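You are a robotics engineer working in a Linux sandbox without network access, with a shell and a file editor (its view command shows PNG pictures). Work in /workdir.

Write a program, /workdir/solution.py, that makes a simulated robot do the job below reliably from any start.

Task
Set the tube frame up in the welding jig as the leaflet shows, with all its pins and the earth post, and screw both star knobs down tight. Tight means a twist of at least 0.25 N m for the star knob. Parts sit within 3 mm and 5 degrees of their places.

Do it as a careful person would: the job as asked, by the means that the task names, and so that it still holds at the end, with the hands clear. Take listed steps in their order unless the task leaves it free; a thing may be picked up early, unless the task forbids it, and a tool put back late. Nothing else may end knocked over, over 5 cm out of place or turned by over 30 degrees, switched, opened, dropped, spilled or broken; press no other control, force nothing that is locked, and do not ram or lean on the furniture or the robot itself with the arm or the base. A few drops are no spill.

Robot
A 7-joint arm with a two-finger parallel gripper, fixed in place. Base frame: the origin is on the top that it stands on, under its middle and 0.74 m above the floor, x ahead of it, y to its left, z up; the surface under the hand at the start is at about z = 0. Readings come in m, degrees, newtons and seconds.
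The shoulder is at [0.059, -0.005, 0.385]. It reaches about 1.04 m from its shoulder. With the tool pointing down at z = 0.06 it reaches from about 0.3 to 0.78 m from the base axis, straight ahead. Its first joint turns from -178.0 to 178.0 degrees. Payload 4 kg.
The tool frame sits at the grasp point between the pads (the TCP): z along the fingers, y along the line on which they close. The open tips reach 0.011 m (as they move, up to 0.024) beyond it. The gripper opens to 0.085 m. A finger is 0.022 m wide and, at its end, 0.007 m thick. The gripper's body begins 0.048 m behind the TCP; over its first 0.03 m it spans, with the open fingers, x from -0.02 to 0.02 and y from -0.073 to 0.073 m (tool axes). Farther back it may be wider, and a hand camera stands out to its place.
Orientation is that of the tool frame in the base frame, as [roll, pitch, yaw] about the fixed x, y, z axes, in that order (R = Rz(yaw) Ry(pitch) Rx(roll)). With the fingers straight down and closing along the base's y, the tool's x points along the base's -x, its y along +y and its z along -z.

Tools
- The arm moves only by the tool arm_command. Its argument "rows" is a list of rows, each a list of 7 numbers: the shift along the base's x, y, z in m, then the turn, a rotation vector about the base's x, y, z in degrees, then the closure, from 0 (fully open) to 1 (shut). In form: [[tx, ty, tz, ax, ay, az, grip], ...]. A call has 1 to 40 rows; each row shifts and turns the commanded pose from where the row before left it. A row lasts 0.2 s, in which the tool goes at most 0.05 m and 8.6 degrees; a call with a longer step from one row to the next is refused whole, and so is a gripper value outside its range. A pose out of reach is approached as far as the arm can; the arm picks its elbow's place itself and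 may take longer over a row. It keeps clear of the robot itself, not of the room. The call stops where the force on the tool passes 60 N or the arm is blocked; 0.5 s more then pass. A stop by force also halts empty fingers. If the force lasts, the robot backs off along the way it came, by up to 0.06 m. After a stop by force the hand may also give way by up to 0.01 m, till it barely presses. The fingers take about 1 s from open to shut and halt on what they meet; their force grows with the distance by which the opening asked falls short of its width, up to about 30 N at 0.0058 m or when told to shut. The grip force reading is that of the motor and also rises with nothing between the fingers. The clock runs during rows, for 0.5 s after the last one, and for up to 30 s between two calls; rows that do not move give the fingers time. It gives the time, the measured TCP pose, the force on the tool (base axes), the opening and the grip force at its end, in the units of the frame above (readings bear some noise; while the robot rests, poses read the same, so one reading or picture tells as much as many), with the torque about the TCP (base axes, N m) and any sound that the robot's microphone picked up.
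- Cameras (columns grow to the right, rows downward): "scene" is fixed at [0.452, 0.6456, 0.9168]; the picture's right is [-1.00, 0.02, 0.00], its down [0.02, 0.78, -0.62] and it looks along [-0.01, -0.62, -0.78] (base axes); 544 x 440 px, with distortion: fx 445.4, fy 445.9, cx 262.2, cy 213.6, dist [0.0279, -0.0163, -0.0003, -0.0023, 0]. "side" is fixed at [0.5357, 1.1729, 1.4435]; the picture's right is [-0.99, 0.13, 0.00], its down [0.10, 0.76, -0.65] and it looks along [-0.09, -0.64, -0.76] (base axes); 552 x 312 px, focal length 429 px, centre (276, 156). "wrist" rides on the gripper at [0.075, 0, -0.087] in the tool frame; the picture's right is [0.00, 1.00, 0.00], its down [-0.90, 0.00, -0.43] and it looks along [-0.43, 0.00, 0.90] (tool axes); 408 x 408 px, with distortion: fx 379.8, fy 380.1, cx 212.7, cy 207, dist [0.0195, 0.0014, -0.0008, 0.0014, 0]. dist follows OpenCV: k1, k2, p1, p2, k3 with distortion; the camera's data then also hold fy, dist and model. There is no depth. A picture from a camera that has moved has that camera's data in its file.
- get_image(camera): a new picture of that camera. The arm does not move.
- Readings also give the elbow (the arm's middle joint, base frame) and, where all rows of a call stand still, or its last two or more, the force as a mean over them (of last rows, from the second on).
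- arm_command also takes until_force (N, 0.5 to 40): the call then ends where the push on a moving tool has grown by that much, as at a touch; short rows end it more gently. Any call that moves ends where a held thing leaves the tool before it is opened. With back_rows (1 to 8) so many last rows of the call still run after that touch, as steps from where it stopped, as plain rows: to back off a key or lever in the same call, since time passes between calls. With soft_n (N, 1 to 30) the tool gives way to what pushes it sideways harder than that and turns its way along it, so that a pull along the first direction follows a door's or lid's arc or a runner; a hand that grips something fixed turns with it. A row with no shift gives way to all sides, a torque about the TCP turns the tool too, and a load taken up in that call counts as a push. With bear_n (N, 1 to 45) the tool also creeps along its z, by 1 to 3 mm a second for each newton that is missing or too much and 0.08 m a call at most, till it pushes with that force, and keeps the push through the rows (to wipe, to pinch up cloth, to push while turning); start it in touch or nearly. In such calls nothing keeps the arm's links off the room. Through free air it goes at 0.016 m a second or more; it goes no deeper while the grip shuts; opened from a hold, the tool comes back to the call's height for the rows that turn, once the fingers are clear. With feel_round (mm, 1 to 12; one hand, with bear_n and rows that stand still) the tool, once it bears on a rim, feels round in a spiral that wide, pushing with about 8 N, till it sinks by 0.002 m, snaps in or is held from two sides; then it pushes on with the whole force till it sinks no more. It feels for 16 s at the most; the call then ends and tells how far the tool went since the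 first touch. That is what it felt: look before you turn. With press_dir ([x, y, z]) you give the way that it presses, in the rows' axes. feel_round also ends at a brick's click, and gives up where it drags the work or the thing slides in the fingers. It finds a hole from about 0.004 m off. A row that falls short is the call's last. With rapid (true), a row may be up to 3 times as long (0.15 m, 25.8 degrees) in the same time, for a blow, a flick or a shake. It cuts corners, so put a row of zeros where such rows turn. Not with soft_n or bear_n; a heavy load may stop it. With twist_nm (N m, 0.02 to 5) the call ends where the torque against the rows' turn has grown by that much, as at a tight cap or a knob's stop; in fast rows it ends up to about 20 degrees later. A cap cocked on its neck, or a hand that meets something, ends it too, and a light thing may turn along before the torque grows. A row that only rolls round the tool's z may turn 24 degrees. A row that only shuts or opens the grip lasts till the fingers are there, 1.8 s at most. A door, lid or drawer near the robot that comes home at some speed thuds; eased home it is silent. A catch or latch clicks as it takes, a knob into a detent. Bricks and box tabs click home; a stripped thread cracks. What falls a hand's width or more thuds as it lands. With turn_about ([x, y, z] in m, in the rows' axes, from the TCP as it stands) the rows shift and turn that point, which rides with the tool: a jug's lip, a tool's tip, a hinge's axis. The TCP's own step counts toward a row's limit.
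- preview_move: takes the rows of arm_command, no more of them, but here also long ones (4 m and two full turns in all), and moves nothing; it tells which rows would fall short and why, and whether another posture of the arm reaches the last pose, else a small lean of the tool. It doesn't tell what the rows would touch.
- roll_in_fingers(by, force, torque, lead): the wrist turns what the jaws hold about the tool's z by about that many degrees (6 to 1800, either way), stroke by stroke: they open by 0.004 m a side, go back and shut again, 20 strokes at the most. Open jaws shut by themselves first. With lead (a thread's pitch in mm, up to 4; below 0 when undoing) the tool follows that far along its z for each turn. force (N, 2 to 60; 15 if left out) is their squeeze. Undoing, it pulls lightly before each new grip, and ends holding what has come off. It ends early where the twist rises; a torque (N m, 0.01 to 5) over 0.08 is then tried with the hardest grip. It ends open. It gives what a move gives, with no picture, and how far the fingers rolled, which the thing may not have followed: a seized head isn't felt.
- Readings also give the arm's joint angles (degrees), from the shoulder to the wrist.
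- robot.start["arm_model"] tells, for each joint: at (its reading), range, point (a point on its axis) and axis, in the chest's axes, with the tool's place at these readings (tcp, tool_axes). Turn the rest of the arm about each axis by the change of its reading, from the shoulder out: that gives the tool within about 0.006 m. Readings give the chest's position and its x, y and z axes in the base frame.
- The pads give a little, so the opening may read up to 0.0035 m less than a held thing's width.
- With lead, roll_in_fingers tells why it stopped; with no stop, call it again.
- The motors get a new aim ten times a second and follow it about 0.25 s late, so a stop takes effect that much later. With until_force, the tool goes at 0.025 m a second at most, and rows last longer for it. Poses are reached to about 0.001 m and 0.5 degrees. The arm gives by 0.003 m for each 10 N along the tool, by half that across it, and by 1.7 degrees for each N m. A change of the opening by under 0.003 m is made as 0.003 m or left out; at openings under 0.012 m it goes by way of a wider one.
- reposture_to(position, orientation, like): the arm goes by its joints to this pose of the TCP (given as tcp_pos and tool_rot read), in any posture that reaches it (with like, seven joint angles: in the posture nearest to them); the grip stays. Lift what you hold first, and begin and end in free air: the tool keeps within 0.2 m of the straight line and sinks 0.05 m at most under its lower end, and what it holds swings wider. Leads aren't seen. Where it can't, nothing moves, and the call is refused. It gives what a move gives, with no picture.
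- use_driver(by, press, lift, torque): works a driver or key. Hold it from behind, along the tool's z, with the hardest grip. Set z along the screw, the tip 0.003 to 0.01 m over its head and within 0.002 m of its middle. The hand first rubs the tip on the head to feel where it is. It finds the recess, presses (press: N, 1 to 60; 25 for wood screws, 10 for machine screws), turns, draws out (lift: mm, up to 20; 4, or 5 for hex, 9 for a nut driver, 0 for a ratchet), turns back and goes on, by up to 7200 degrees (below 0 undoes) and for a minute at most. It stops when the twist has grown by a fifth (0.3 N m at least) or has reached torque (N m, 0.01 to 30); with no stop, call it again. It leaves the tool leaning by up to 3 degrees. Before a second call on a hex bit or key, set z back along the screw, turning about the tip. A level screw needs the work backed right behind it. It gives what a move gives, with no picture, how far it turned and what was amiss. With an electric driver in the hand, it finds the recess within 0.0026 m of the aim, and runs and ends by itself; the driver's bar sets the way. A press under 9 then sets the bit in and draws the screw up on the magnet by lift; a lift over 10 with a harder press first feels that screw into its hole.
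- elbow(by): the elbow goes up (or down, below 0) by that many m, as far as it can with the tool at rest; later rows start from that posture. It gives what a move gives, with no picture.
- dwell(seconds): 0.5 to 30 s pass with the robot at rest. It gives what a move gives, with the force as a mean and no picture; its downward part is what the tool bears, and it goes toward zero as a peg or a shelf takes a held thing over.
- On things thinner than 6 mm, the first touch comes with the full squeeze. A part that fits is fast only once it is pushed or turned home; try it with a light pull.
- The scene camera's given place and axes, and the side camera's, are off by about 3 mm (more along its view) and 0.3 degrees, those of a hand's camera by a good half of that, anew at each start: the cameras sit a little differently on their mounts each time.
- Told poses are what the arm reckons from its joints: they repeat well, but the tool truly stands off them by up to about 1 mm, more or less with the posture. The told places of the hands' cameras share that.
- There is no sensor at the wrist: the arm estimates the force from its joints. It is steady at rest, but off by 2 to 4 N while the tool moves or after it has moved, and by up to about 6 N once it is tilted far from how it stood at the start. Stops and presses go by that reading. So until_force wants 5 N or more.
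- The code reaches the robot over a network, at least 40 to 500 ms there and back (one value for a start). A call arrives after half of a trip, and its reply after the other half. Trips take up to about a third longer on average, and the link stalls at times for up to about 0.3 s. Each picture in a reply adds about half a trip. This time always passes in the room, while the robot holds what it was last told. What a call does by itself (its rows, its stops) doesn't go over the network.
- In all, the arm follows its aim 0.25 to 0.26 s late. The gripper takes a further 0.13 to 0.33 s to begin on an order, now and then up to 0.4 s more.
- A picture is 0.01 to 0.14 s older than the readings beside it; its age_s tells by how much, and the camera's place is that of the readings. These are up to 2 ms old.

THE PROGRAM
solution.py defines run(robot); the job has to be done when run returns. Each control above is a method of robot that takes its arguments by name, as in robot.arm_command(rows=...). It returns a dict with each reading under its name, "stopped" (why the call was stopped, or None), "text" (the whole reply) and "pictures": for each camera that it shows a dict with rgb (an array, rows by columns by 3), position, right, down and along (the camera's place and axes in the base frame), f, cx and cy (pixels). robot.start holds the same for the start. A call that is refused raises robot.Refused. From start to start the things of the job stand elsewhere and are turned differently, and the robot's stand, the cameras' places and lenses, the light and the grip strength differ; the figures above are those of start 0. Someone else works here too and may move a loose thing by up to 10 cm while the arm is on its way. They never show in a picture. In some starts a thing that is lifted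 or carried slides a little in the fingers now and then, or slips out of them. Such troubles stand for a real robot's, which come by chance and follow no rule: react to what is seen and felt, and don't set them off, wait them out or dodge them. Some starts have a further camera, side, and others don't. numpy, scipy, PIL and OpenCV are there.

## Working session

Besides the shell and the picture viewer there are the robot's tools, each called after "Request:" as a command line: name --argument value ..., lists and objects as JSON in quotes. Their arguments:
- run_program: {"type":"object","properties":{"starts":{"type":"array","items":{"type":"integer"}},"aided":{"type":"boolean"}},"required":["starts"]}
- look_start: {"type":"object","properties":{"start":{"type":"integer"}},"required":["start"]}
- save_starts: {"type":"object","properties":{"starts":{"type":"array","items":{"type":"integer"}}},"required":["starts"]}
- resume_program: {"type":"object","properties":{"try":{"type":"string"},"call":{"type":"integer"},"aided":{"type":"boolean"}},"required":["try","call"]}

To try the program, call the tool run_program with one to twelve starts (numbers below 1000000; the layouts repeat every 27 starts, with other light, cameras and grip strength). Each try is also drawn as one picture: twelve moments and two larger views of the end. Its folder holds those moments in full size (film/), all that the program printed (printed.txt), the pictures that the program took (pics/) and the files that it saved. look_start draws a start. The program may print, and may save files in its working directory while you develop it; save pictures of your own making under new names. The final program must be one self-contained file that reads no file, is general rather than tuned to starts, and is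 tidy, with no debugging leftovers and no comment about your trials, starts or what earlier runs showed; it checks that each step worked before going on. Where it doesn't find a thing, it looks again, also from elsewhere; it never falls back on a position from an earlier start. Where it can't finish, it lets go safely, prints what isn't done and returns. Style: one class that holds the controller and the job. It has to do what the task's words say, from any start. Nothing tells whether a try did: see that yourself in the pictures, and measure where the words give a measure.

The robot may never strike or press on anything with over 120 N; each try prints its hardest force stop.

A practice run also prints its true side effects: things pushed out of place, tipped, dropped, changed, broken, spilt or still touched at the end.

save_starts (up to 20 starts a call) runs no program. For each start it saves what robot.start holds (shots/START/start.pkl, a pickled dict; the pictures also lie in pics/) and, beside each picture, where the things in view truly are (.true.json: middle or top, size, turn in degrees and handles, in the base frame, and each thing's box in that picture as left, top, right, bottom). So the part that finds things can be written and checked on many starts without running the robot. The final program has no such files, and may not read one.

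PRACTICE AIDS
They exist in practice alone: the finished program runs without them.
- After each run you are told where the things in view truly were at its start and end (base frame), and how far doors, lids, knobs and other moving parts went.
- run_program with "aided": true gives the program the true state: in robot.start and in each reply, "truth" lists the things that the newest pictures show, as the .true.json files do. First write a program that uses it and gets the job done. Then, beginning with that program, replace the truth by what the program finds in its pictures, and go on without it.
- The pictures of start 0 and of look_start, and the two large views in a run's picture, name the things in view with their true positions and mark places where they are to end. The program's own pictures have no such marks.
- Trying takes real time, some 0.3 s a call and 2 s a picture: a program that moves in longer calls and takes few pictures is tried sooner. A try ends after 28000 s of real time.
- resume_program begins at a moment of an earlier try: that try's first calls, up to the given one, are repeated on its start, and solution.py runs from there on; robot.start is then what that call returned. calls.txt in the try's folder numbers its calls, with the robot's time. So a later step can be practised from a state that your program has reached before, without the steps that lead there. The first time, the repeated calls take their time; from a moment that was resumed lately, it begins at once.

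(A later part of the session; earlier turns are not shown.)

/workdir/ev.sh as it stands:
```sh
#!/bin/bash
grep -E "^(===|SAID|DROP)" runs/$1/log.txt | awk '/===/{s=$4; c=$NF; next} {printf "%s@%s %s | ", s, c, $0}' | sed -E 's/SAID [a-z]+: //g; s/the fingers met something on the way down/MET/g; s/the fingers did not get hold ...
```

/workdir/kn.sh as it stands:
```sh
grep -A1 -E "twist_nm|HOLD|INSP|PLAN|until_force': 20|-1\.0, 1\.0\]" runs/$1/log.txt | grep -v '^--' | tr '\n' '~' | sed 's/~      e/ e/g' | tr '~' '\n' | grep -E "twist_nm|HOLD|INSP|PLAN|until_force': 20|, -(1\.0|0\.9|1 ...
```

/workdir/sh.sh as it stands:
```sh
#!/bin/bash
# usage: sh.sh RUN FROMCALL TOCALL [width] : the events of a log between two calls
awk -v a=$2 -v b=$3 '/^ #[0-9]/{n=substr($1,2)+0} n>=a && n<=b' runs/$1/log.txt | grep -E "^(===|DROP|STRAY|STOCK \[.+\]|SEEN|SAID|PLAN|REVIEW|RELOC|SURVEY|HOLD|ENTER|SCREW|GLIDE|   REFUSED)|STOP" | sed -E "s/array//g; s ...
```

Request:
run_program --starts '[57,58,59,60,61,62,63,64,65,66,67,68]' --aided true

```text
start 57: the program ran to its end; ended at 1374 s after 575 calls; force stops 0; side effects: none; picture: runs/036_start57/film.png
truly, at the start (base frame, m): short mitred tube middle [0.109, -0.35, 0.013], turned -35.0 degrees; long mitred tube middle [0.214, -0.27, 0.013], turned -42.0 degrees; cross tube middle [0.167, -0.519, 0.013], turned -154.0 degrees; clamp bar middle [0.553, 0.057, 0.006], turned -49.0 degrees; short mitred tube middle [0.035, -0.464, 0.013], turned -163.0 degrees; long mitred tube middle [0.212, -0.358, 0.013], turned -42.0 degrees; cross tube middle [0.224, -0.599, 0.013], turned 73.0 degrees; clamp bar middle [0.639, 0.079, 0.006], turned -41.0 degrees; stop pin middle [0.655, -0.029, 0.02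], turned -61.0 degrees; stop pin middle [0.37, 0.231, 0.02], turned 147.0 degrees; stop pin middle [0.512, 0.172, 0.02], turned -174.0 degrees; stop pin middle [0.845, 0.011, 0.02], turned -123.0 degrees; stop pin middle [0.804, 0.047, 0.02], turned -72.0 degrees; stop pin middle [0.575, 0.362, 0.02], turned 8.0 degrees; stop pin middle [0.754, 0.195, 0.02], turned -179.0 degrees; stop pin middle [0.367, 0.164, 0.02], turned -18.0 degrees
truly, at the end (base frame, m): short mitred tube middle [0.279, -0.173, 0.053], turned -45.0 degrees; long mitred tube middle [0.42, -0.14, 0.053], turned 45.0 degrees; cross tube middle [0.314, -0.137, 0.053], turned -45.0 degrees; clamp bar middle [0.332, -0.119, 0.071], turned -45.0 degrees; short mitred tube middle [0.456, 0.003, 0.053], turned 135.0 degrees; long mitred tube middle [0.315, -0.03, 0.053], turned -135.0 degrees; cross tube middle [0.421, -0.032, 0.053], turned 135.0 degrees; clamp bar middle [0.403, -0.049, 0.071], turned -45.0 degrees; stop pin middle [0.368, 0.057, 0.042], turned -46.0 degrees; stop pin middle [0.51, -0.085, 0.042], turned 102.0 degrees; stop pin middle [0.368, -0.227, 0.042], turned 141.0 degrees; stop pin middle [0.473, 0.021, 0.042], turned -123.0 degrees; stop pin middle [0.297, -0.156, 0.042], turned -91.0 degrees; stop pin middle [0.439, -0.014, 0.042], turned -21.0 degrees; stop pin middle [0.261, -0.191, 0.042], turned 91.0 degrees; stop pin middle [0.226, -0.085, 0.042], turned -78.0 degrees
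The frame is set up and clamped.
real 1421 calls 575

start 58: the program ran to its end; ended at 1717 s after 747 calls; force stops 0; side effects: none; picture: runs/036_start58/film.png
truly, at the start (base frame, m): short mitred tube middle [0.337, -0.266, 0.013], turned -5.0 degrees; long mitred tube middle [0.464, -0.155, 0.013], turned 1.0 degrees; cross tube middle [0.46, -0.305, 0.013], turned -90.0 degrees; clamp bar middle [0.403, 0.321, 0.006], turned 6.0 degrees; short mitred tube middle [0.225, -0.391, 0.013], turned 115.0 degrees; long mitred tube middle [0.376, -0.205, 0.013], turned 0.0 degrees; cross tube middle [0.604, -0.311, 0.013], turned -137.0 degrees; clamp bar middle [0.397, 0.403, 0.006], turned 6.0 degrees; stop pin middle [0.16, 0.554, 0.02], turned 130.0 degrees; stop pin middle [0.267, 0.59, 0.02], turned 70.0 degrees; stop pin middle [0.482, 0.625, 0.02], turned 80.0 degrees; stop pin middle [0.063, 0.26, 0.02], turned 158.0 degrees; stop pin middle [0.131, 0.49, 0.02], turned -158.0 degrees; stop pin middle [0.107, 0.395, 0.02], turned -90.0 degrees; stop pin middle [0.611, 0.408, 0.02], turned -123.0 degrees; stop pin middle [0.564, 0.389, 0.02], turned 155.0 degrees
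truly, at the end (base frame, m): short mitred tube middle [0.321, -0.025, 0.053], turned 0.0 degrees; long mitred tube middle [0.396, 0.1, 0.053], turned 90.0 degrees; cross tube middle [0.321, 0.025, 0.053], turned 0.0 degrees; clamp bar middle [0.319, 0.05, 0.071], turned 0.0 degrees; short mitred tube middle [0.32, 0.225, 0.053], turned 180.0 degrees; long mitred tube middle [0.244, 0.099, 0.053], turned -90.0 degrees; cross tube middle [0.32, 0.175, 0.053], turned 180.0 degrees; clamp bar middle [0.319, 0.15, 0.071], turned 0.0 degrees; stop pin middle [0.32, 0.0, 0.042], turned 68.0 degrees; stop pin middle [0.32, 0.25, 0.042], turned -104.0 degrees; stop pin middle [0.32, -0.05, 0.042], turned -77.0 degrees; stop pin middle [0.32, 0.2, 0.042], turned 149.0 degrees; stop pin middle [0.42, 0.2, 0.042], turned 142.0 degrees; stop pin middle [0.22, 0.0, 0.042], turned -136.0 degrees; stop pin middle [0.42, 0.0, 0.042], turned -153.0 degrees; stop pin middle [0.22, 0.2, 0.042], turned 141.0 degrees
The frame is set up and clamped.
real 1807 calls 746

start 59: the program ran to its end; ended at 1402 s after 590 calls; force stops 0; side effects: none; picture: runs/036_start59/film.png
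truly, at the start (base frame, m): short mitred tube middle [0.288, -0.281, 0.013], turned -166.0 degrees; long mitred tube middle [0.267, -0.132, 0.013], turned 2.0 degrees; cross tube middle [0.506, -0.347, 0.013], turned 80.0 degrees; clamp bar middle [0.48, 0.247, 0.006], turned -78.0 degrees; short mitred tube middle [0.335, -0.408, 0.013], turned -36.0 degrees; long mitred tube middle [0.348, -0.206, 0.013], turned 0.0 degrees; cross tube middle [0.575, -0.18, 0.013], turned 9.0 degrees; clamp bar middle [0.297, 0.371, 0.006], turned 1.0 degrees; stop pin middle [0.625, 0.386, 0.02], turned -29.0 degrees; stop pin middle [0.152, 0.529, 0.02], turned 141.0 degrees; stop pin middle [0.161, 0.296, 0.02], turned 171.0 degrees; stop pin middle [0.233, 0.583, 0.02], turned 72.0 degrees; stop pin middle [0.582, 0.497, 0.02], turned 70.0 degrees; stop pin middle [0.588, 0.446, 0.02], turned 68.0 degrees; stop pin middle [0.569, 0.392, 0.02], turned 178.0 degrees; stop pin middle [0.358, 0.409, 0.012], turned -2.0 degrees
truly, at the end (base frame, m): short mitred tube middle [0.32, -0.025, 0.053], turned 0.0 degrees; long mitred tube middle [0.396, 0.101, 0.053], turned 90.0 degrees; cross tube middle [0.32, 0.175, 0.053], turned 180.0 degrees; clamp bar middle [0.32, 0.15, 0.071], turned 180.0 degrees; short mitred tube middle [0.32, 0.225, 0.053], turned 180.0 degrees; long mitred tube middle [0.244, 0.1, 0.053], turned -90.0 degrees; cross tube middle [0.319, 0.025, 0.053], turned 0.0 degrees; clamp bar middle [0.32, 0.05, 0.071], turned 0.0 degrees; stop pin middle [0.42, 0.0, 0.042], turned -75.0 degrees; stop pin middle [0.32, 0.25, 0.042], turned 164.0 degrees; stop pin middle [0.22, 0.0, 0.042], turned 142.0 degrees; stop pin middle [0.32, -0.05, 0.042], turned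 -18.0 degrees; stop pin middle [0.32, 0.0, 0.042], turned 100.0 degrees; stop pin middle [0.42, 0.2, 0.042], turned 55.0 degrees; stop pin middle [0.22, 0.2, 0.042], turned 178.0 degrees; stop pin middle [0.32, 0.2, 0.042], turned 109.0 degrees
The frame is set up and clamped.
real 1420 calls 590

start 60: the program ran to its end; ended at 1894 s after 729 calls; force stops 0; side effects: none; picture: runs/036_start60/film.png
truly, at the start (base frame, m): short mitred tube middle [0.064, -0.291, 0.013], turned -42.0 degrees; long mitred tube middle [0.163, -0.213, 0.013], turned -39.0 degrees; cross tube middle [0.281, -0.446, 0.013], turned -136.0 degrees; clamp bar middle [0.55, 0.055, 0.006], turned -45.0 degrees; short mitred tube middle [0.031, -0.328, 0.013], turned -45.0 degrees; long mitred tube middle [0.167, -0.319, 0.013], turned -46.0 degrees; cross tube middle [-0.014, -0.457, 0.013], turned 61.0 degrees; clamp bar middle [0.556, 0.138, 0.006], turned -37.0 degrees; stop pin middle [0.57, 0.431, 0.02], turned -126.0 degrees; stop pin middle [0.504, -0.12, 0.02], turned 83.0 degrees; stop pin middle [0.443, 0.188, 0.02], turned 87.0 degrees; stop pin middle [0.424, 0.37, 0.02], turned -55.0 degrees; stop pin middle [0.707, 0.303, 0.02], turned -39.0 degrees; stop pin middle [0.792, 0.108, 0.02], turned -49.0 degrees; stop pin middle [0.777, 0.002, 0.02], turned -99.0 degrees; stop pin middle [0.766, 0.228, 0.02], turned -146.0 degrees
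truly, at the end (base frame, m): 
The frame is set up and clamped.
real 1905 calls 729

start 61: the program ran to its end; ended at 1382 s after 587 calls; force stops 0; side effects: none; picture: runs/036_start61/film.png
truly, at the start (base frame, m): short mitred tube middle [0.379, -0.233, 0.013], turned 117.0 degrees; long mitred tube middle [0.349, -0.026, 0.013], turned -7.0 degrees; cross tube middle [0.634, -0.184, 0.013], turned -168.0 degrees; clamp bar middle [0.466, 0.344, 0.006], turned 89.0 degrees; short mitred tube middle [0.195, -0.236, 0.013], turned -89.0 degrees; long mitred tube middle [0.353, -0.106, 0.013], turned 1.0 degrees; cross tube middle [0.57, -0.323, 0.013], turned -19.0 degrees; clamp bar middle [0.057, 0.414, 0.006], turned 72.0 degrees; stop pin middle [0.22, 0.406, 0.02], turned 52.0 degrees; stop pin middle [0.542, 0.689, 0.02], turned 2.0 degrees; stop pin middle [0.363, 0.673, 0.02], turned -168.0 degrees; stop pin middle [0.46, 0.558, 0.026], turned -83.0 degrees; stop pin middle [0.535, 0.563, 0.02], turned 37.0 degrees; stop pin middle [0.365, 0.515, 0.02], turned -37.0 degrees; stop pin middle [0.387, 0.394, 0.02], turned -170.0 degrees; stop pin middle [0.525, 0.491, 0.02], turned 26.0 degrees
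truly, at the end (base frame, m): short mitred tube middle [0.32, 0.075, 0.053], turned 0.0 degrees; long mitred tube middle [0.396, 0.2, 0.053], turned 90.0 degrees; cross tube middle [0.321, 0.125, 0.053], turned -180.0 degrees; clamp bar middle [0.319, 0.25, 0.071], turned 0.0 degrees; short mitred tube middle [0.32, 0.325, 0.053], turned 180.0 degrees; long mitred tube middle [0.244, 0.202, 0.053], turned -90.0 degrees; cross tube middle [0.32, 0.275, 0.053], turned 0.0 degrees; clamp bar middle [0.319, 0.15, 0.071], turned 0.0 degrees; stop pin middle [0.22, 0.3, 0.042], turned 56.0 degrees; stop pin middle [0.32, 0.35, 0.042], turned 2.0 degrees; stop pin middle [0.32, 0.05, 0.042], turned 72.0 degrees; stop pin middle [0.32, 0.3, 0.042], turned -98.0 degrees; stop pin middle [0.32, 0.1, 0.042], turned 53.0 degrees; stop pin middle [0.42, 0.1, 0.042], turned -112.0 degrees; stop pin middle [0.22, 0.1, 0.042], turned 126.0 degrees; stop pin middle [0.42, 0.3, 0.042], turned 28.0 degrees
The frame is set up and clamped.
real 1401 calls 587

start 62: the program ran to its end; ended at 1464 s after 586 calls; force stops 0; side effects: none; picture: runs/036_start62/film.png
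truly, at the start (base frame, m): short mitred tube middle [0.13, -0.357, 0.013], turned -49.0 degrees; long mitred tube middle [0.175, -0.234, 0.013], turned -41.0 degrees; cross tube middle [-0.01, -0.236, 0.013], turned 105.0 degrees; clamp bar middle [0.593, 0.082, 0.006], turned -45.0 degrees; short mitred tube middle [0.107, -0.434, 0.013], turned -43.0 degrees; long mitred tube middle [0.146, -0.291, 0.013], turned -46.0 degrees; cross tube middle [0.335, -0.494, 0.013], turned 67.0 degrees; clamp bar middle [0.797, 0.002, 0.006], turned 179.0 degrees; stop pin middle [0.314, 0.198, 0.02], turned 146.0 degrees; stop pin middle [0.325, 0.068, 0.02], turned -26.0 degrees; stop pin middle [0.399, 0.157, 0.02], turned -87.0 degrees; stop pin middle [0.578, 0.344, 0.02], turned -113.0 degrees; stop pin middle [0.53, 0.031, 0.012], turned -161.0 degrees; stop pin middle [0.441, 0.222, 0.02], turned 163.0 degrees; stop pin middle [0.713, 0.325, 0.02], turned 142.0 degrees; stop pin middle [0.556, -0.107, 0.02], turned -92.0 degrees
truly, at the end (base frame, m): short mitred tube middle [0.279, -0.173, 0.053], turned -45.0 degrees; long mitred tube middle [0.422, -0.138, 0.053], turned 45.0 degrees; cross tube middle [0.316, -0.138, 0.053], turned 135.0 degrees; clamp bar middle [0.403, -0.049, 0.071], turned -45.0 degrees; short mitred tube middle [0.456, 0.004, 0.053], turned 135.0 degrees; long mitred tube middle [0.313, -0.032, 0.053], turned -135.0 degrees; cross tube middle [0.421, -0.032, 0.053], turned 135.0 degrees; clamp bar middle [0.333, -0.121, 0.071], turned 135.0 degrees; stop pin middle [0.368, -0.226, 0.042], turned 71.0 degrees; stop pin middle [0.438, -0.014, 0.042], turned 19.0 degrees; stop pin middle [0.368, 0.057, 0.042], turned -117.0 degrees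; stop pin middle [0.297, -0.156, 0.042], turned -158.0 degrees; stop pin middle [0.474, 0.021, 0.042], turned -47.0 degrees; stop pin middle [0.509, -0.085, 0.042], turned 121.0 degrees; stop pin middle [0.262, -0.191, 0.042], turned 15.0 degrees; stop pin middle [0.226, -0.085, 0.042], turned -79.0 degrees
The frame is set up and clamped.
real 1464 calls 584

start 63: the program ran to its end; ended at 1880 s after 740 calls; force stops 0; side effects: none; picture: runs/036_start63/film.png
truly, at the start (base frame, m): short mitred tube middle [0.559, -0.285, 0.013], turned -29.0 degrees; long mitred tube middle [0.307, -0.099, 0.013], turned -2.0 degrees; cross tube middle [0.36, -0.297, 0.013], turned -100.0 degrees; clamp bar middle [0.354, 0.372, 0.006], turned 1.0 degrees; short mitred tube middle [0.168, -0.257, 0.013], turned -160.0 degrees; long mitred tube middle [0.36, -0.154, 0.013], turned -1.0 degrees; cross tube middle [0.161, -0.39, 0.013], turned -171.0 degrees; clamp bar middle [0.532, 0.506, 0.006], turned 83.0 degrees; stop pin middle [0.234, 0.424, 0.02], turned 47.0 degrees; stop pin middle [0.4, 0.605, 0.02], turned 26.0 degrees; stop pin middle [0.334, 0.442, 0.02], turned 6.0 degrees; stop pin middle [0.137, 0.586, 0.02], turned -128.0 degrees; stop pin middle [0.368, 0.668, 0.02], turned -18.0 degrees; stop pin middle [0.224, 0.361, 0.02], turned 109.0 degrees; stop pin middle [0.462, 0.422, 0.02], turned 16.0 degrees; stop pin middle [0.06, 0.331, 0.02], turned 3.0 degrees
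truly, at the end (base frame, m): short mitred tube middle [0.271, 0.275, 0.053], turned -180.0 degrees; long mitred tube middle [0.346, 0.15, 0.053], turned 90.0 degrees; cross tube middle [0.27, 0.075, 0.053], turned 0.0 degrees; clamp bar middle [0.27, 0.2, 0.071], turned 0.0 degrees; short mitred tube middle [0.27, 0.024, 0.053], turned 0.0 degrees; long mitred tube middle [0.194, 0.151, 0.053], turned -90.0 degrees; cross tube middle [0.27, 0.225, 0.053], turned 180.0 degrees; clamp bar middle [0.269, 0.101, 0.071], turned 0.0 degrees; stop pin middle [0.17, 0.25, 0.042], turned 60.0 degrees; stop pin middle [0.27, 0.0, 0.042], turned 86.0 degrees; stop pin middle [0.37, 0.05, 0.042], turned -38.0 degrees; stop pin middle [0.27, 0.05, 0.042], turned -143.0 degrees; stop pin middle [0.27, 0.3, 0.042], turned -56.0 degrees; stop pin middle [0.17, 0.05, 0.042], turned 80.0 degrees; stop pin middle [0.37, 0.25, 0.042], turned 15.0 degrees; stop pin middle [0.27, 0.25, 0.042], turned -11.0 degrees
The frame is set up and clamped.
real 1852 calls 740

start 64: the program ran to its end; ended at 1802 s after 779 calls; force stops 0; side effects: none; picture: runs/036_start64/film.png
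truly, at the start (base frame, m): short mitred tube middle [0.122, -0.247, 0.013], turned 97.0 degrees; long mitred tube middle [0.253, -0.074, 0.013], turned -4.0 degrees; cross tube middle [0.411, -0.279, 0.013], turned -101.0 degrees; clamp bar middle [0.335, 0.374, 0.006], turned -6.0 degrees; short mitred tube middle [0.276, -0.387, 0.013], turned -116.0 degrees; long mitred tube middle [0.315, -0.149, 0.013], turned 3.0 degrees; cross tube middle [0.496, -0.21, 0.013], turned 99.0 degrees; clamp bar middle [0.325, 0.451, 0.006], turned 13.0 degrees; stop pin middle [0.608, 0.455, 0.02], turned 59.0 degrees; stop pin middle [0.114, 0.544, 0.02], turned 126.0 degrees; stop pin middle [0.362, 0.658, 0.02], turned 174.0 degrees; stop pin middle [0.292, 0.671, 0.02], turned 141.0 degrees; stop pin middle [0.176, 0.557, 0.02], turned 75.0 degrees; stop pin middle [0.414, 0.3, 0.02], turned -131.0 degrees; stop pin middle [0.101, 0.466, 0.02], turned -5.0 degrees; stop pin middle [0.2, 0.688, 0.02], turned -141.0 degrees
truly, at the end (base frame, m): short mitred tube middle [0.27, 0.024, 0.053], turned 0.0 degrees; long mitred tube middle [0.346, 0.15, 0.053], turned 90.0 degrees; cross tube middle [0.27, 0.225, 0.053], turned 0.0 degrees; clamp bar middle [0.27, 0.1, 0.071], turned 0.0 degrees; short mitred tube middle [0.27, 0.275, 0.053], turned 180.0 degrees; long mitred tube middle [0.194, 0.15, 0.053], turned -90.0 degrees; cross tube middle [0.27, 0.075, 0.053], turned 180.0 degrees; clamp bar middle [0.27, 0.2, 0.071], turned 0.0 degrees; stop pin middle [0.37, 0.25, 0.042], turned 56.0 degrees; stop pin middle [0.37, 0.05, 0.042], turned 35.0 degrees; stop pin middle [0.27, 0.3, 0.042], turned -119.0 degrees; stop pin middle [0.27, 0.05, 0.042], turned -144.0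 degrees; stop pin middle [0.27, 0.25, 0.042], turned 120.0 degrees; stop pin middle [0.17, 0.25, 0.042], turned -40.0 degrees; stop pin middle [0.17, 0.05, 0.042], turned -65.0 degrees; stop pin middle [0.27, 0.0, 0.042], turned -141.0 degrees
The frame is set up and clamped.
real 1901 calls 779

start 65: the program ran to its end; ended at 1369 s after 579 calls; force stops 0; side effects: none; picture: runs/036_start65/film.png
truly, at the start (base frame, m): short mitred tube middle [0.271, -0.226, 0.013], turned -2.0 degrees; long mitred tube middle [0.369, -0.08, 0.013], turned -2.0 degrees; cross tube middle [0.426, -0.296, 0.013], turned 110.0 degrees; clamp bar middle [0.474, 0.615, 0.006], turned -178.0 degrees; short mitred tube middle [0.291, -0.371, 0.013], turned -145.0 degrees; long mitred tube middle [0.356, -0.143, 0.013], turned 3.0 degrees; cross tube middle [0.578, -0.286, 0.013], turned 156.0 degrees; clamp bar middle [0.538, 0.47, 0.006], turned 85.0 degrees; stop pin middle [0.519, 0.673, 0.02], turned -3.0 degrees; stop pin middle [0.16, 0.322, 0.02], turned 19.0 degrees; stop pin middle [0.316, 0.38, 0.02], turned 122.0 degrees; stop pin middle [0.195, 0.427, 0.02], turned 133.0 degrees; stop pin middle [0.333, 0.604, 0.02], turned 42.0 degrees; stop pin middle [0.096, 0.514, 0.02], turned -170.0 degrees; stop pin middle [0.103, 0.563, 0.02], turned -60.0 degrees; stop pin middle [0.201, 0.56, 0.02], turned 19.0 degrees
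truly, at the end (base frame, m): short mitred tube middle [0.32, 0.025, 0.053], turned 0.0 degrees; long mitred tube middle [0.396, 0.152, 0.053], turned 90.0 degrees; cross tube middle [0.32, 0.075, 0.053], turned -180.0 degrees; clamp bar middle [0.319, 0.2, 0.071], turned -180.0 degrees; short mitred tube middle [0.32, 0.275, 0.053], turned 180.0 degrees; long mitred tube middle [0.244, 0.15, 0.053], turned -90.0 degrees; cross tube middle [0.321, 0.225, 0.053], turned -180.0 degrees; clamp bar middle [0.319, 0.1, 0.071], turned 0.0 degrees; stop pin middle [0.32, 0.3, 0.042], turned 27.0 degrees; stop pin middle [0.22, 0.25, 0.042], turned -37.0 degrees; stop pin middle [0.22, 0.05, 0.042], turned 78.0 degrees; stop pin middle [0.42, 0.05, 0.042], turned 72.0 degrees; stop pin middle [0.32, 0.0, 0.042], turned -48.0 degrees; stop pin middle [0.32, 0.05, 0.042], turned 115.0 degrees; stop pin middle [0.32, 0.25, 0.042], turned -104.0 degrees; stop pin middle [0.42, 0.25, 0.042], turned 20.0 degrees
The frame is set up and clamped.
real 1376 calls 579

start 66: the program ran to its end; ended at 1473 s after 615 calls; force stops 0; side effects: none; picture: runs/036_start66/film.png
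truly, at the start (base frame, m): short mitred tube middle [0.24, -0.548, 0.013], turned 64.0 degrees; long mitred tube middle [0.123, -0.239, 0.013], turned -40.0 degrees; cross tube middle [-0.075, -0.478, 0.013], turned 144.0 degrees; clamp bar middle [0.667, -0.064, 0.006], turned -24.0 degrees; short mitred tube middle [0.02, -0.417, 0.013], turned -42.0 degrees; long mitred tube middle [0.097, -0.374, 0.013], turned -38.0 degrees; cross tube middle [0.03, -0.592, 0.013], turned -108.0 degrees; clamp bar middle [0.751, -0.004, 0.006], turned -32.0 degrees; stop pin middle [0.647, 0.266, 0.02], turned -111.0 degrees; stop pin middle [0.474, 0.052, 0.02], turned 5.0 degrees; stop pin middle [0.444, 0.334, 0.02], turned 10.0 degrees; stop pin middle [0.546, 0.113, 0.02], turned -169.0 degrees; stop pin middle [0.629, 0.319, 0.02], turned -104.0 degrees; stop pin middle [0.457, -0.132, 0.02], turned -92.0 degrees; stop pin middle [0.499, 0.426, 0.02], turned -1.0 degrees; stop pin middle [0.493, -0.082, 0.02], turned -173.0 degrees
truly, at the end (base frame, m): short mitred tube middle [0.385, 0.003, 0.053], turned 135.0 degrees; long mitred tube middle [0.351, -0.138, 0.053], turned 45.0 degrees; cross tube middle [0.244, -0.138, 0.053], turned 135.0 degrees; clamp bar middle [0.262, -0.12, 0.071], turned -45.0 degrees; short mitred tube middle [0.208, -0.173, 0.053], turned -45.0 degrees; long mitred tube middle [0.243, -0.031, 0.053], turned -135.0 degrees; cross tube middle [0.35, -0.032, 0.053], turned -45.0 degrees; clamp bar middle [0.332, -0.049, 0.071], turned -45.0 degrees; stop pin middle [0.226, -0.155, 0.042], turned 174.0 degrees; stop pin middle [0.155, -0.085, 0.042], turned -40.0 degrees; stop pin middle [0.439, -0.085, 0.042], turned -55.0 degrees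; stop pin middle [0.297, -0.227, 0.042], turned 101.0 degrees; stop pin middle [0.191, -0.191, 0.042], turned -149.0 degrees; stop pin middle [0.297, 0.057, 0.042], turned -33.0 degrees; stop pin middle [0.368, -0.014, 0.042], turned -47.0 degrees; stop pin middle [0.403, 0.021, 0.042], turned -126.0 degrees
The frame is set up and clamped.
real 1450 calls 615

start 67: the program ran to its end; ended at 1357 s after 549 calls; force stops 0; side effects: none; picture: runs/036_start67/film.png
truly, at the start (base frame, m): short mitred tube middle [0.188, -0.251, 0.013], turned 169.0 degrees; long mitred tube middle [0.253, -0.171, 0.013], turned -44.0 degrees; cross tube middle [0.276, -0.467, 0.013], turned -118.0 degrees; clamp bar middle [0.589, 0.133, 0.006], turned -44.0 degrees; short mitred tube middle [0.395, -0.49, 0.013], turned -142.0 degrees; long mitred tube middle [0.494, -0.122, 0.013], turned 34.0 degrees; cross tube middle [0.127, -0.354, 0.013], turned -45.0 degrees; clamp bar middle [0.564, 0.442, 0.006], turned 35.0 degrees; stop pin middle [0.777, 0.148, 0.02], turned -143.0 degrees; stop pin middle [0.814, 0.334, 0.02], turned 45.0 degrees; stop pin middle [0.675, 0.395, 0.02], turned -179.0 degrees; stop pin middle [0.753, 0.313, 0.02], turned 26.0 degrees; stop pin middle [0.719, 0.051, 0.02], turned -84.0 degrees; stop pin middle [0.674, 0.127, 0.02], turned -94.0 degrees; stop pin middle [0.631, 0.181, 0.02], turned -150.0 degrees; stop pin middle [0.873, 0.097, 0.02], turned 50.0 degrees
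truly, at the end (base frame, m): short mitred tube middle [0.314, -0.068, 0.053], turned -45.0 degrees; long mitred tube middle [0.349, 0.075, 0.053], turned -135.0 degrees; cross tube middle [0.457, 0.074, 0.053], turned -45.0 degrees; clamp bar middle [0.438, 0.057, 0.071], turned -45.0 degrees; short mitred tube middle [0.492, 0.109, 0.053], turned 135.0 degrees; long mitred tube middle [0.457, -0.032, 0.053], turned 45.0 degrees; cross tube middle [0.35, -0.032, 0.053], turned -45.0 degrees; clamp bar middle [0.368, -0.014, 0.071], turned -45.0 degrees; stop pin middle [0.297, -0.085, 0.042], turned -24.0 degrees; stop pin middle [0.509, 0.127, 0.042], turned 30.0 degrees; stop pin middle [0.332, -0.05, 0.042], turned 167.0 degrees; stop pin middle [0.545, 0.021, 0.042], turned -16.0 degrees; stop pin middle [0.403, -0.12, 0.042], turned -99.0 degrees; stop pin middle [0.403, 0.163, 0.042], turned -79.0 degrees; stop pin middle [0.261, 0.021, 0.042], turned -169.0 degrees; stop pin middle [0.474, 0.092, 0.042], turned 66.0 degrees
The frame is set up and clamped.
real 1428 calls 549

start 68: the program ran to its end; ended at 1470 s after 595 calls; force stops 0; side effects: none; picture: runs/036_start68/film.png
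truly, at the start (base frame, m): short mitred tube middle [0.146, -0.392, 0.013], turned -43.0 degrees; long mitred tube middle [0.232, -0.281, 0.013], turned -40.0 degrees; cross tube middle [-0.039, -0.405, 0.013], turned -36.0 degrees; clamp bar middle [0.606, 0.005, 0.006], turned 142.0 degrees; short mitred tube middle [0.074, -0.385, 0.013], turned -45.0 degrees; long mitred tube middle [0.167, -0.313, 0.013], turned -52.0 degrees; cross tube middle [0.328, -0.5, 0.013], turned 0.0 degrees; clamp bar middle [0.635, 0.061, 0.006], turned -44.0 degrees; stop pin middle [0.788, 0.207, 0.02], turned -166.0 degrees; stop pin middle [0.508, 0.32, 0.02], turned -72.0 degrees; stop pin middle [0.533, 0.176, 0.012], turned -47.0 degrees; stop pin middle [0.744, -0.09, 0.02], turned 11.0 degrees; stop pin middle [0.732, 0.256, 0.02], turned -53.0 degrees; stop pin middle [0.474, 0.116, 0.02], turned -66.0 degrees; stop pin middle [0.832, -0.029, 0.02], turned -158.0 degrees; stop pin middle [0.579, -0.076, 0.02], turned 103.0 degrees
truly, at the end (base frame, m): short mitred tube middle [0.279, -0.173, 0.053], turned -45.0 degrees; long mitred tube middle [0.42, -0.139, 0.053], turned 45.0 degrees; cross tube middle [0.421, -0.032, 0.053], turned -45.0 degrees; clamp bar middle [0.332, -0.12, 0.071], turned 135.0 degrees; short mitred tube middle [0.456, 0.003, 0.053], turned 135.0 degrees; long mitred tube middle [0.314, -0.031, 0.053], turned -135.0 degrees; cross tube middle [0.315, -0.138, 0.053], turned 135.0 degrees; clamp bar middle [0.403, -0.049, 0.071], turned -45.0 degrees; stop pin middle [0.439, -0.014, 0.042], turned 179.0 degrees; stop pin middle [0.509, -0.085, 0.042], turned -116.0 degrees; stop pin middle [0.474, 0.021, 0.042], turned 94.0 degrees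; stop pin middle [0.368, -0.227, 0.042], turned -19.0 degrees; stop pin middle [0.297, -0.155, 0.042], turned -83.0 degrees; stop pin middle [0.226, -0.085, 0.042], turned -111.0 degrees; stop pin middle [0.262, -0.191, 0.042], turned 97.0 degrees; stop pin middle [0.368, 0.057, 0.042], turned 169.0 degrees
The frame is set up and clamped.
real 1439 calls 593
```

```bash
cd /workdir; for s in 57 58 59 60 61 62 63 64 65 66 67 68; do echo -n "$s: "; ./ev.sh 036_start$s 600 | sed -E 's/[0-9@]+ SAID//g'; done
```

```text
57: 9@218 MISS | 18@532 GONE |  The frame is set up and clamped,|  real 1421 calls 575 | 

58: 0@37 MISS ~ | 6@226 MISS ~ ~ |  The frame is set up and clamped,|  real 1807 calls 746 | 

59: ~ |  The frame is set up and clamped,|  real 1420 calls 590 | 

60: ~ ~ ~ ~ ~ ~ |  The frame is set up and clamped,|  real 1905 calls 729 | 

61: 8@218 GONE |  The frame is set up and clamped,|  real 1401 calls 587 | 

62:  The frame is set up and clamped,|  real 1464 calls 584 | 

63: ~ | 5@171 MISS | 18@698 GONE |  The frame is set up and clamped,|  real 1852 calls 740 | 

64: ~ ~ ~ ~ |  The frame is set up and clamped,|  real 1901 calls 779 | 

65:  The frame is set up and clamped,|  real 1376 calls 579 | 

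66:  The frame is set up and clamped,|  real 1450 calls 615 | 

67:  The frame is set up and clamped,|  real 1428 calls 549 | 

68: ~ |  The frame is set up and clamped,|  real 1439 calls 593 | 
```

View /workdir/runs/036_start60/film.png

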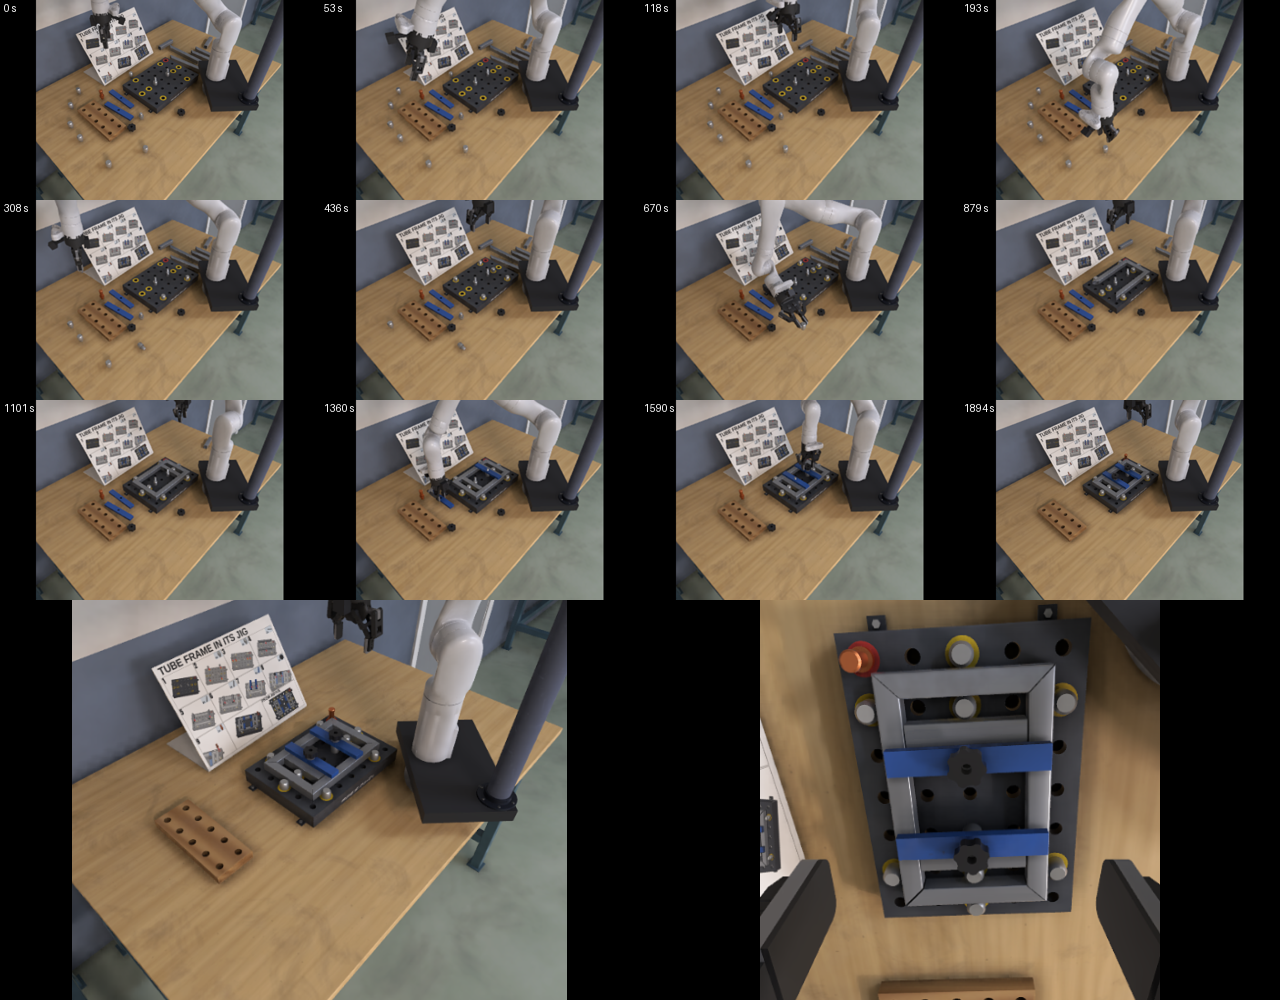

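```bash
cd /workdir; ./sh.sh 036_start60 690 800 200 | tail; tail -8 runs/036_start60/log.txt | cut -c1-200; ls runs/036_start60/film | tail -5
```

```text
PLAN 1.4s (post, upright, ([655.19, 47.65, 0.03]), seat, cost 1.0, tilt, 0, 0, open 42, hand, ([ 0. , -0. , 44.41]), 1)
RELOC 0.6s False post upright [648.96 46.05 0.03] yaw -134.9 like 0.39
=== ADVANCE seat 18 post [150. 100.] call 707
PLAN 1.2s (post, upright, ([648.96, 46.05, 0.03]), seat, cost 1.0, tilt, 0, 0, open 42, hand, ([ 0. , -0. , 44.41]), 1)
RELOC 0.6s True post upright [648.95 45.84 0.03] yaw -134.9 like 0.38
HOLD [-0.16 0.14 0.09 0.02 -0.06 -0. ] like 0.42
ENTER True
SEEN True felt post [150. 100.] [-0.01 0.08 -0. ] 0.48 
SAID The frame is set up and clamped.
SAID real 1905 calls 729
JIG [ 0.5   0.21  0.07 -0.01  0.02 -0.04]
SEEN True felt post [150. 100.] [-0.01  0.08 -0.  ] 0.48 
 #728 t1893 arm_com {'d': [0.0, 0.0, 0.0, 0.0, 0.0, 0.0, 0.0]} -> [ 265.1 -107.6  352. ] [-179.    -2.1 -138. ] F [ 3.6 -0.3  0.2] gap 85.2 Tz -0.26   
      e [0.1 0.2 0.2] [0.  0.  0.1]
 #729 t1894 arm_com {'d': [0.0, 0.0, 0.0, 0.0, 0.0, 0.0, 0.0]} -> [ 265.1 -107.6  352. ] [-179.    -2.1 -138. ] F [ 3.5 -0.3  0.1] gap 85.2 Tz -0.26   
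      e [0.1 0.2 0.2] [0.  0.  0.1]
SAID The frame is set up and clamped.
SAID real 1905 calls 729
07_879s.png
08_1101s.png
09_1360s.png
10_1590s.png
11_1894s.png
```

```bash
cd /workdir && cat build.sh && ls dev src && wc -l src/*.py && cat dev/job.py && ./kn.sh 036_start60 | tail -30
```

```text
#!/bin/bash
cd /workdir; cat src/[a-z]_*.py > lib.py
if [ -n "$1" ]; then cat lib.py dev/$1.py > solution.py; else cat lib.py > solution.py; fi
python3 -m py_compile solution.py
dev:
dragtest.py
drop.py
exp1.py
job.py
refuse.py
survey.py

src:
a_head.py
b_body.py
c_move.py
d_view.py
e_fit.py
f_find.py
g_plan.py
h_handle.py
z_job.py
   226 src/a_head.py
   298 src/b_body.py
    82 src/c_move.py
   239 src/d_view.py
   184 src/e_fit.py
   459 src/f_find.py
   298 src/g_plan.py
   298 src/h_handle.py
    95 src/z_job.py
  2179 total


import os, pickle, time, traceback, glob
RESUME = None
UPTO = 19
DROPS = 0
np.set_printoptions(precision=2, suppress=True, linewidth=220)
T0, CAP = time.time(), 3300
LOG = open('log.txt', 'w')
def log(*a): print(*a, file=LOG, flush=True)
def tw(T): t = twist_of(T); return np.r_[t[:3] * 1000, np.degrees(t[3:])]
KEYS = ['stopped', 'text', 'time_s', 'tcp_pos', 'tool_rot', 'ft_force', 'ft_torque', 'finger_gap', 'gripper_force', 'joint angles', 'elbow', 'chest position', 'chest axes', 'pictures', 'arm_model', 'truth', 'mean force']
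class Spy:
    def __init__(s, r): s.r = r; s.start = r.start; s.Refused = r.Refused; s.n = 0
    def __getattr__(s, name):
        def call(**k):
            try: o = getattr(s.r, name)(**k)
            except s.r.Refused as e: log('   REFUSED', name, str(e)[:150], k.get('like')); raise
            s.n += 1
            if name == 'get_image': log(' #%d image' % s.n); s.truth = o.get('truth'); return o
            a = {x: y for x, y in k.items() if x not in ('rows', 'position', 'orientation', 'like')}
            if 'rows' in k: r = np.array(k['rows']); a['d'] = np.r_[r[:, :3].sum(0) * 1000, r[:, 3:6].sum(0), r[-1, 6]].round(2).tolist()
            log(' #%d t%.0f' % (s.n, o['time_s']), name[:7], a, '->', np.array(o['tcp_pos']) * 1000, np.array(o['tool_rot']), 'F', np.array(o['ft_force']), 'gap %.1f' % (o['finger_gap'] * 1000),
                'Tz %.2f' % o['ft_torque'][2], ('q %s' % np.round(o['joint angles']).astype(int)) if name[0] == 'r' or 'twist_nm' in k else '', 'STOP ' + o['stopped'] if o['stopped'] else '', {x: o[x] for x in o if x not in KEYS and not x.startswith(('joints allow', 'stopped in'))} or '',
                )
            return o
        return call
def wrapm(name, after):
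    f = getattr(JigSetter, name, None)
    if f is None: return
    def g(self, *a, **k):
        pre = self.held.in_hand if self.held else None; t = time.process_time()
        r = f(self, *a, **k); after(self, a, r, pre, time.process_time() - t); return r
    setattr(JigSetter, name, g)
def tilt(T): return round(math.degrees(math.asin(np.clip(T[2, 0], -1, 1))))

def keep(self, a, v, pre, t):
    v.n = self.robot.n; v.run = os.path.basename(os.getcwd())
    w = Record(**{**vars(v), 'rgb': v.rgb.astype(np.uint8), 'slopes': None, 'classes': None, 'held': Record(**vars(self.held)) if self.held else None, 'things': pickle.loads(pickle.dumps(self.things)), 'truth': self.robot.truth})
    pickle.dump(w, open('view%03d.pkl' % self.robot.n, 'wb'))
wrapm('snap', keep)
wrapm('plan', lambda s, a, p, pre, t: log('PLAN %.1fs' % t, ('drag', p.thing.kind, p.slide) if p.slide is not None else (p.thing.kind, p.thing.attitude, p.thing.pose[:3, 3] * 1000, 'seat' if p.seat else 'spot', 'cost %.1f' % p.cost, 'tilt', tilt(p.tool), tilt(p.goal @ invert(p.in_hand)), 'open %.0f' % (p.opening * 1000), 'hand', p.in_hand[:3, 3] * 1000, len(p.lift))))
wrapm('relocate', lambda s, a, r, pre, t: log('RELOC %.1fs' % t, r, a[0].kind, a[0].attitude, a[0].pose[:3, 3] * 1000, 'yaw %.1f like %.2f' % (bearing(a[0].pose[:, 0]), s.likeness(a[0].kind, a[0].pose, [a[1]], s.furniture())[0])))
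wrapm('check_hold', lambda s, a, r, pre, t: log('HOLD', tw(pose((0, 0, -0.017)) @ s.held.in_hand @ invert(pre) @ pose((0, 0, 0.017))), 'like %.2f' % s.likeness(s.held.kind, a[0].tool @ s.held.in_hand, [a[0]], held=True)[0]))
wrapm('jig_in', lambda s, a, r, pre, t: log('JIG', tw(invert(a[0].tool) @ r @ invert(s.jig.pose) @ a[0].tool)))



NAME = {'pin': 'stop pin', 'post': 'earth', 'knob': 'knob', 'long': 'long', 'short': 'short', 'cross': 'cross', 'bar': 'clamp bar'}
def told(s, t):
    if t is None: return None
    c = carry(t.pose, (s.skin(t.kind).min(0) + s.skin(t.kind).max(0)) / 2)
    x = min([x for x in s.robot.truth or [] if NAME[t.kind] in x['name']], key=lambda x: norm(np.array(x['centre']) - c), default=None)
    b = Rotation.from_matrix(s.base_of(t)[:3, :3]).as_euler('xyz', degrees=True)
    return '%s %s jig%s roll %.0f pitch %.0f s%.2f | true off %s tilt %s' % (t.kind, t.attitude, (carry(invert(s.jig.pose), c) * 1000).round(), b[0], b[1], t.score, x and ((c - x['centre']) * 1000).round(), x and x.get('tilt'))
SETTLE = JigSetter.settle
def seenlog(s, a, r, pre, t):
    T = s.things; s.things = [x for x in T if x.seat is not a[0]]
    seated = s.jig_in(a[1][0]) @ a[0].pose; seen = s.settle(a[0].kind, 'upright', seated, a[1]); o = tw(invert(seated) @ seen.pose); s.things = T
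    log('SEEN', bool(s.filled(a[0])), 'felt' if a[2] else 'unfelt', a[0].kind, a[0].pose[:2, 3] * 1000, o[[0, 1, 5]], '%.2f' % seen.score, 'ASTRAY' * any(x.astray for x in s.things))
wrapm('check_seat', seenlog)
wrapm('find_stray', lambda s, a, r, pre, t: log('STRAY %.1fs' % t, [v.n for v in a[1]], [v.n for v in a[2]] if len(a) > 2 else '', told(s, r)))
wrapm('take_stock', lambda s, a, r, pre, t: r and len(r) < 4 and log('STOCK', [told(s, x) for x in r if x.kind in NAME]))

wrapm('screw', lambda s, a, r, pre, t: log('SCREW', a[0].turned))
wrapm('enter', lambda s, a, r, pre, t: log('ENTER', r))
wrapm('review', lambda s, a, r, pre, t: log('REVIEW %.1fs' % t, 'missing', s.missing({**PARTS, 'rack': 1})))
wrapm('survey', lambda s, a, r, pre, t: log('SURVEY', [(t.kind, t.attitude[0], (t.pose[:2, 3] * 1000).round().tolist(), round(float(t.score), 2)) for t in s.things[1:]]))
_print = print
def print(*a, **k):
    if k: _print(*a, **k)
    else:
        log('SAID', *a)
        if a[0].startswith(('real', 'FAILED', 'Giving', 'The frame')): _print(*a)
def aimlog(s, a, r, pre, t):
    log('      e', (s.tool[:3, 3] - a[0][-1][:3, 3]) * 1000, turn_between(a[0][-1], s.tool))
wrapm('command', aimlog)


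class Saver(pickle.Pickler):
    def persistent_id(s, o):
        if isinstance(o, np.ndarray) and o.nbytes > 1e6: return s.big.get(id(o), 'none')
class Loader(pickle.Unpickler):
    def persistent_load(s, p):
        return None if p == 'none' else pickle.load(open('/workdir/runs/%s/view%03d.pkl' % p, 'rb')).rgb.astype(np.float32)
def all_views(j): return [v for v in j.stations + j.references]
def save(j, step, seat):
    with open('st%03d.pkl' % j.robot.n, 'wb') as f:
        p = Saver(f); p.big = {id(v.rgb): (v.run, v.n) for v in all_views(j)}
        p.dump(({k: v for k, v in vars(j).items() if k not in ('robot', 'known', 'picks')}, step, [x is seat for x in j.seats].index(True)))
def load(run, n):
    j = JigSetter.__new__(JigSetter); state, step, i = Loader(open('/workdir/runs/%s/st%03d.pkl' % (run, n), 'rb')).load()
    vars(j).update(state); j.known, j.picks = {}, {}
    for v in all_views(j): v.slopes = v.classes = None
    vars(j).setdefault('letdowns',[]); vars(j).setdefault('vain_searches',0)
    for t in j.things: vars(t).setdefault('looks',0)
    for t in j.seats: vars(t).setdefault('turned',0)
    return j, step, i
class Enough(BaseException): pass
def stepwrap(name):
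    f = getattr(JigSetter, name)
    def g(self, seat):
        i = [x is seat for x in self.seats].index(True); save(self, name, seat)
        log('===', name.upper(), 'seat', i, seat.kind, seat.pose[:2, 3] * 1000, 'call', self.robot.n)
        if i >= UPTO or time.time() - T0 > CAP or len(seat.setbacks) > 9: log('SAID', 'CUT'); _print('CUT at seat', i); raise Enough
        return f(self, seat)
    setattr(JigSetter, name, g)
stepwrap('advance'); stepwrap('recover')

PUT = JigSetter.put
def dropping_put(self, plan):
    seat = plan.seat
    if DROPS and seat is not None and not getattr(seat, 'dropped', False):
        seat.dropped = True
        rng = np.random.default_rng([DROPS, int(abs(self.jig.pose[0, 3]) * 1e7), self.robot.n])
        if rng.uniform() < (0.3 if seat.kind == 'pin' and DROPS < 100 else 0.9):
            phase = rng.choice(['mid', 'hover', 'peek', 'lift'], p=[0.45, 0.3, 0.17, 0.08])
            over = shifted(plan.goal @ invert(self.held.in_hand), UP * HOVER)
            if phase == 'mid':
                way = [np.array(self.reading['joint angles'])] + self.route(over)
                u = rng.uniform(0.15, 0.95) * (len(way) - 1); q = way[int(u)] + (way[int(u) + 1] - way[int(u)]) * (u % 1)
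                self.travel(self.forward(q)[0][0])
            elif phase != 'lift':
                self.travel(over)
                self.line(shifted(over, -UP * (HOVER - PEEK) * (1 if phase == 'peek' else rng.uniform())))
            log('DROP', phase, seat.kind, (carry(invert(self.jig.pose), self.tool[:3, 3]) * 1000).round())
            self.held = None; self.set_gap(self.gap + 0.008); self.set_gap(0)
            raise Setback('it has slipped')
    return PUT(self, plan)
JigSetter.put = dropping_put


def run(robot):
    t0 = time.time(); spy = Spy(robot)
    try:
        if RESUME:
            j, step, i = load(*RESUME); j.robot = spy; spy.n = RESUME[1]; spy.truth = None
            for seat in j.seats: seat.moves = min(seat.moves, 2); seat.setbacks = seat.setbacks[-1:]
            j.survey = (lambda: j.recover(j.seats[i])) if step == 'recover' else (lambda: None)
        else:
            j = JigSetter(spy)
        j.run()
        save(j, 'end', j.seats[-1])
    except Enough:
        pass
    except Exception:
        log(traceback.format_exc()); print('FAILED', traceback.format_exc().splitlines()[-1])
    print('real', round(time.time() - t0), 'calls', spy.n)bash: ./kn.sh: Permission denied
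```

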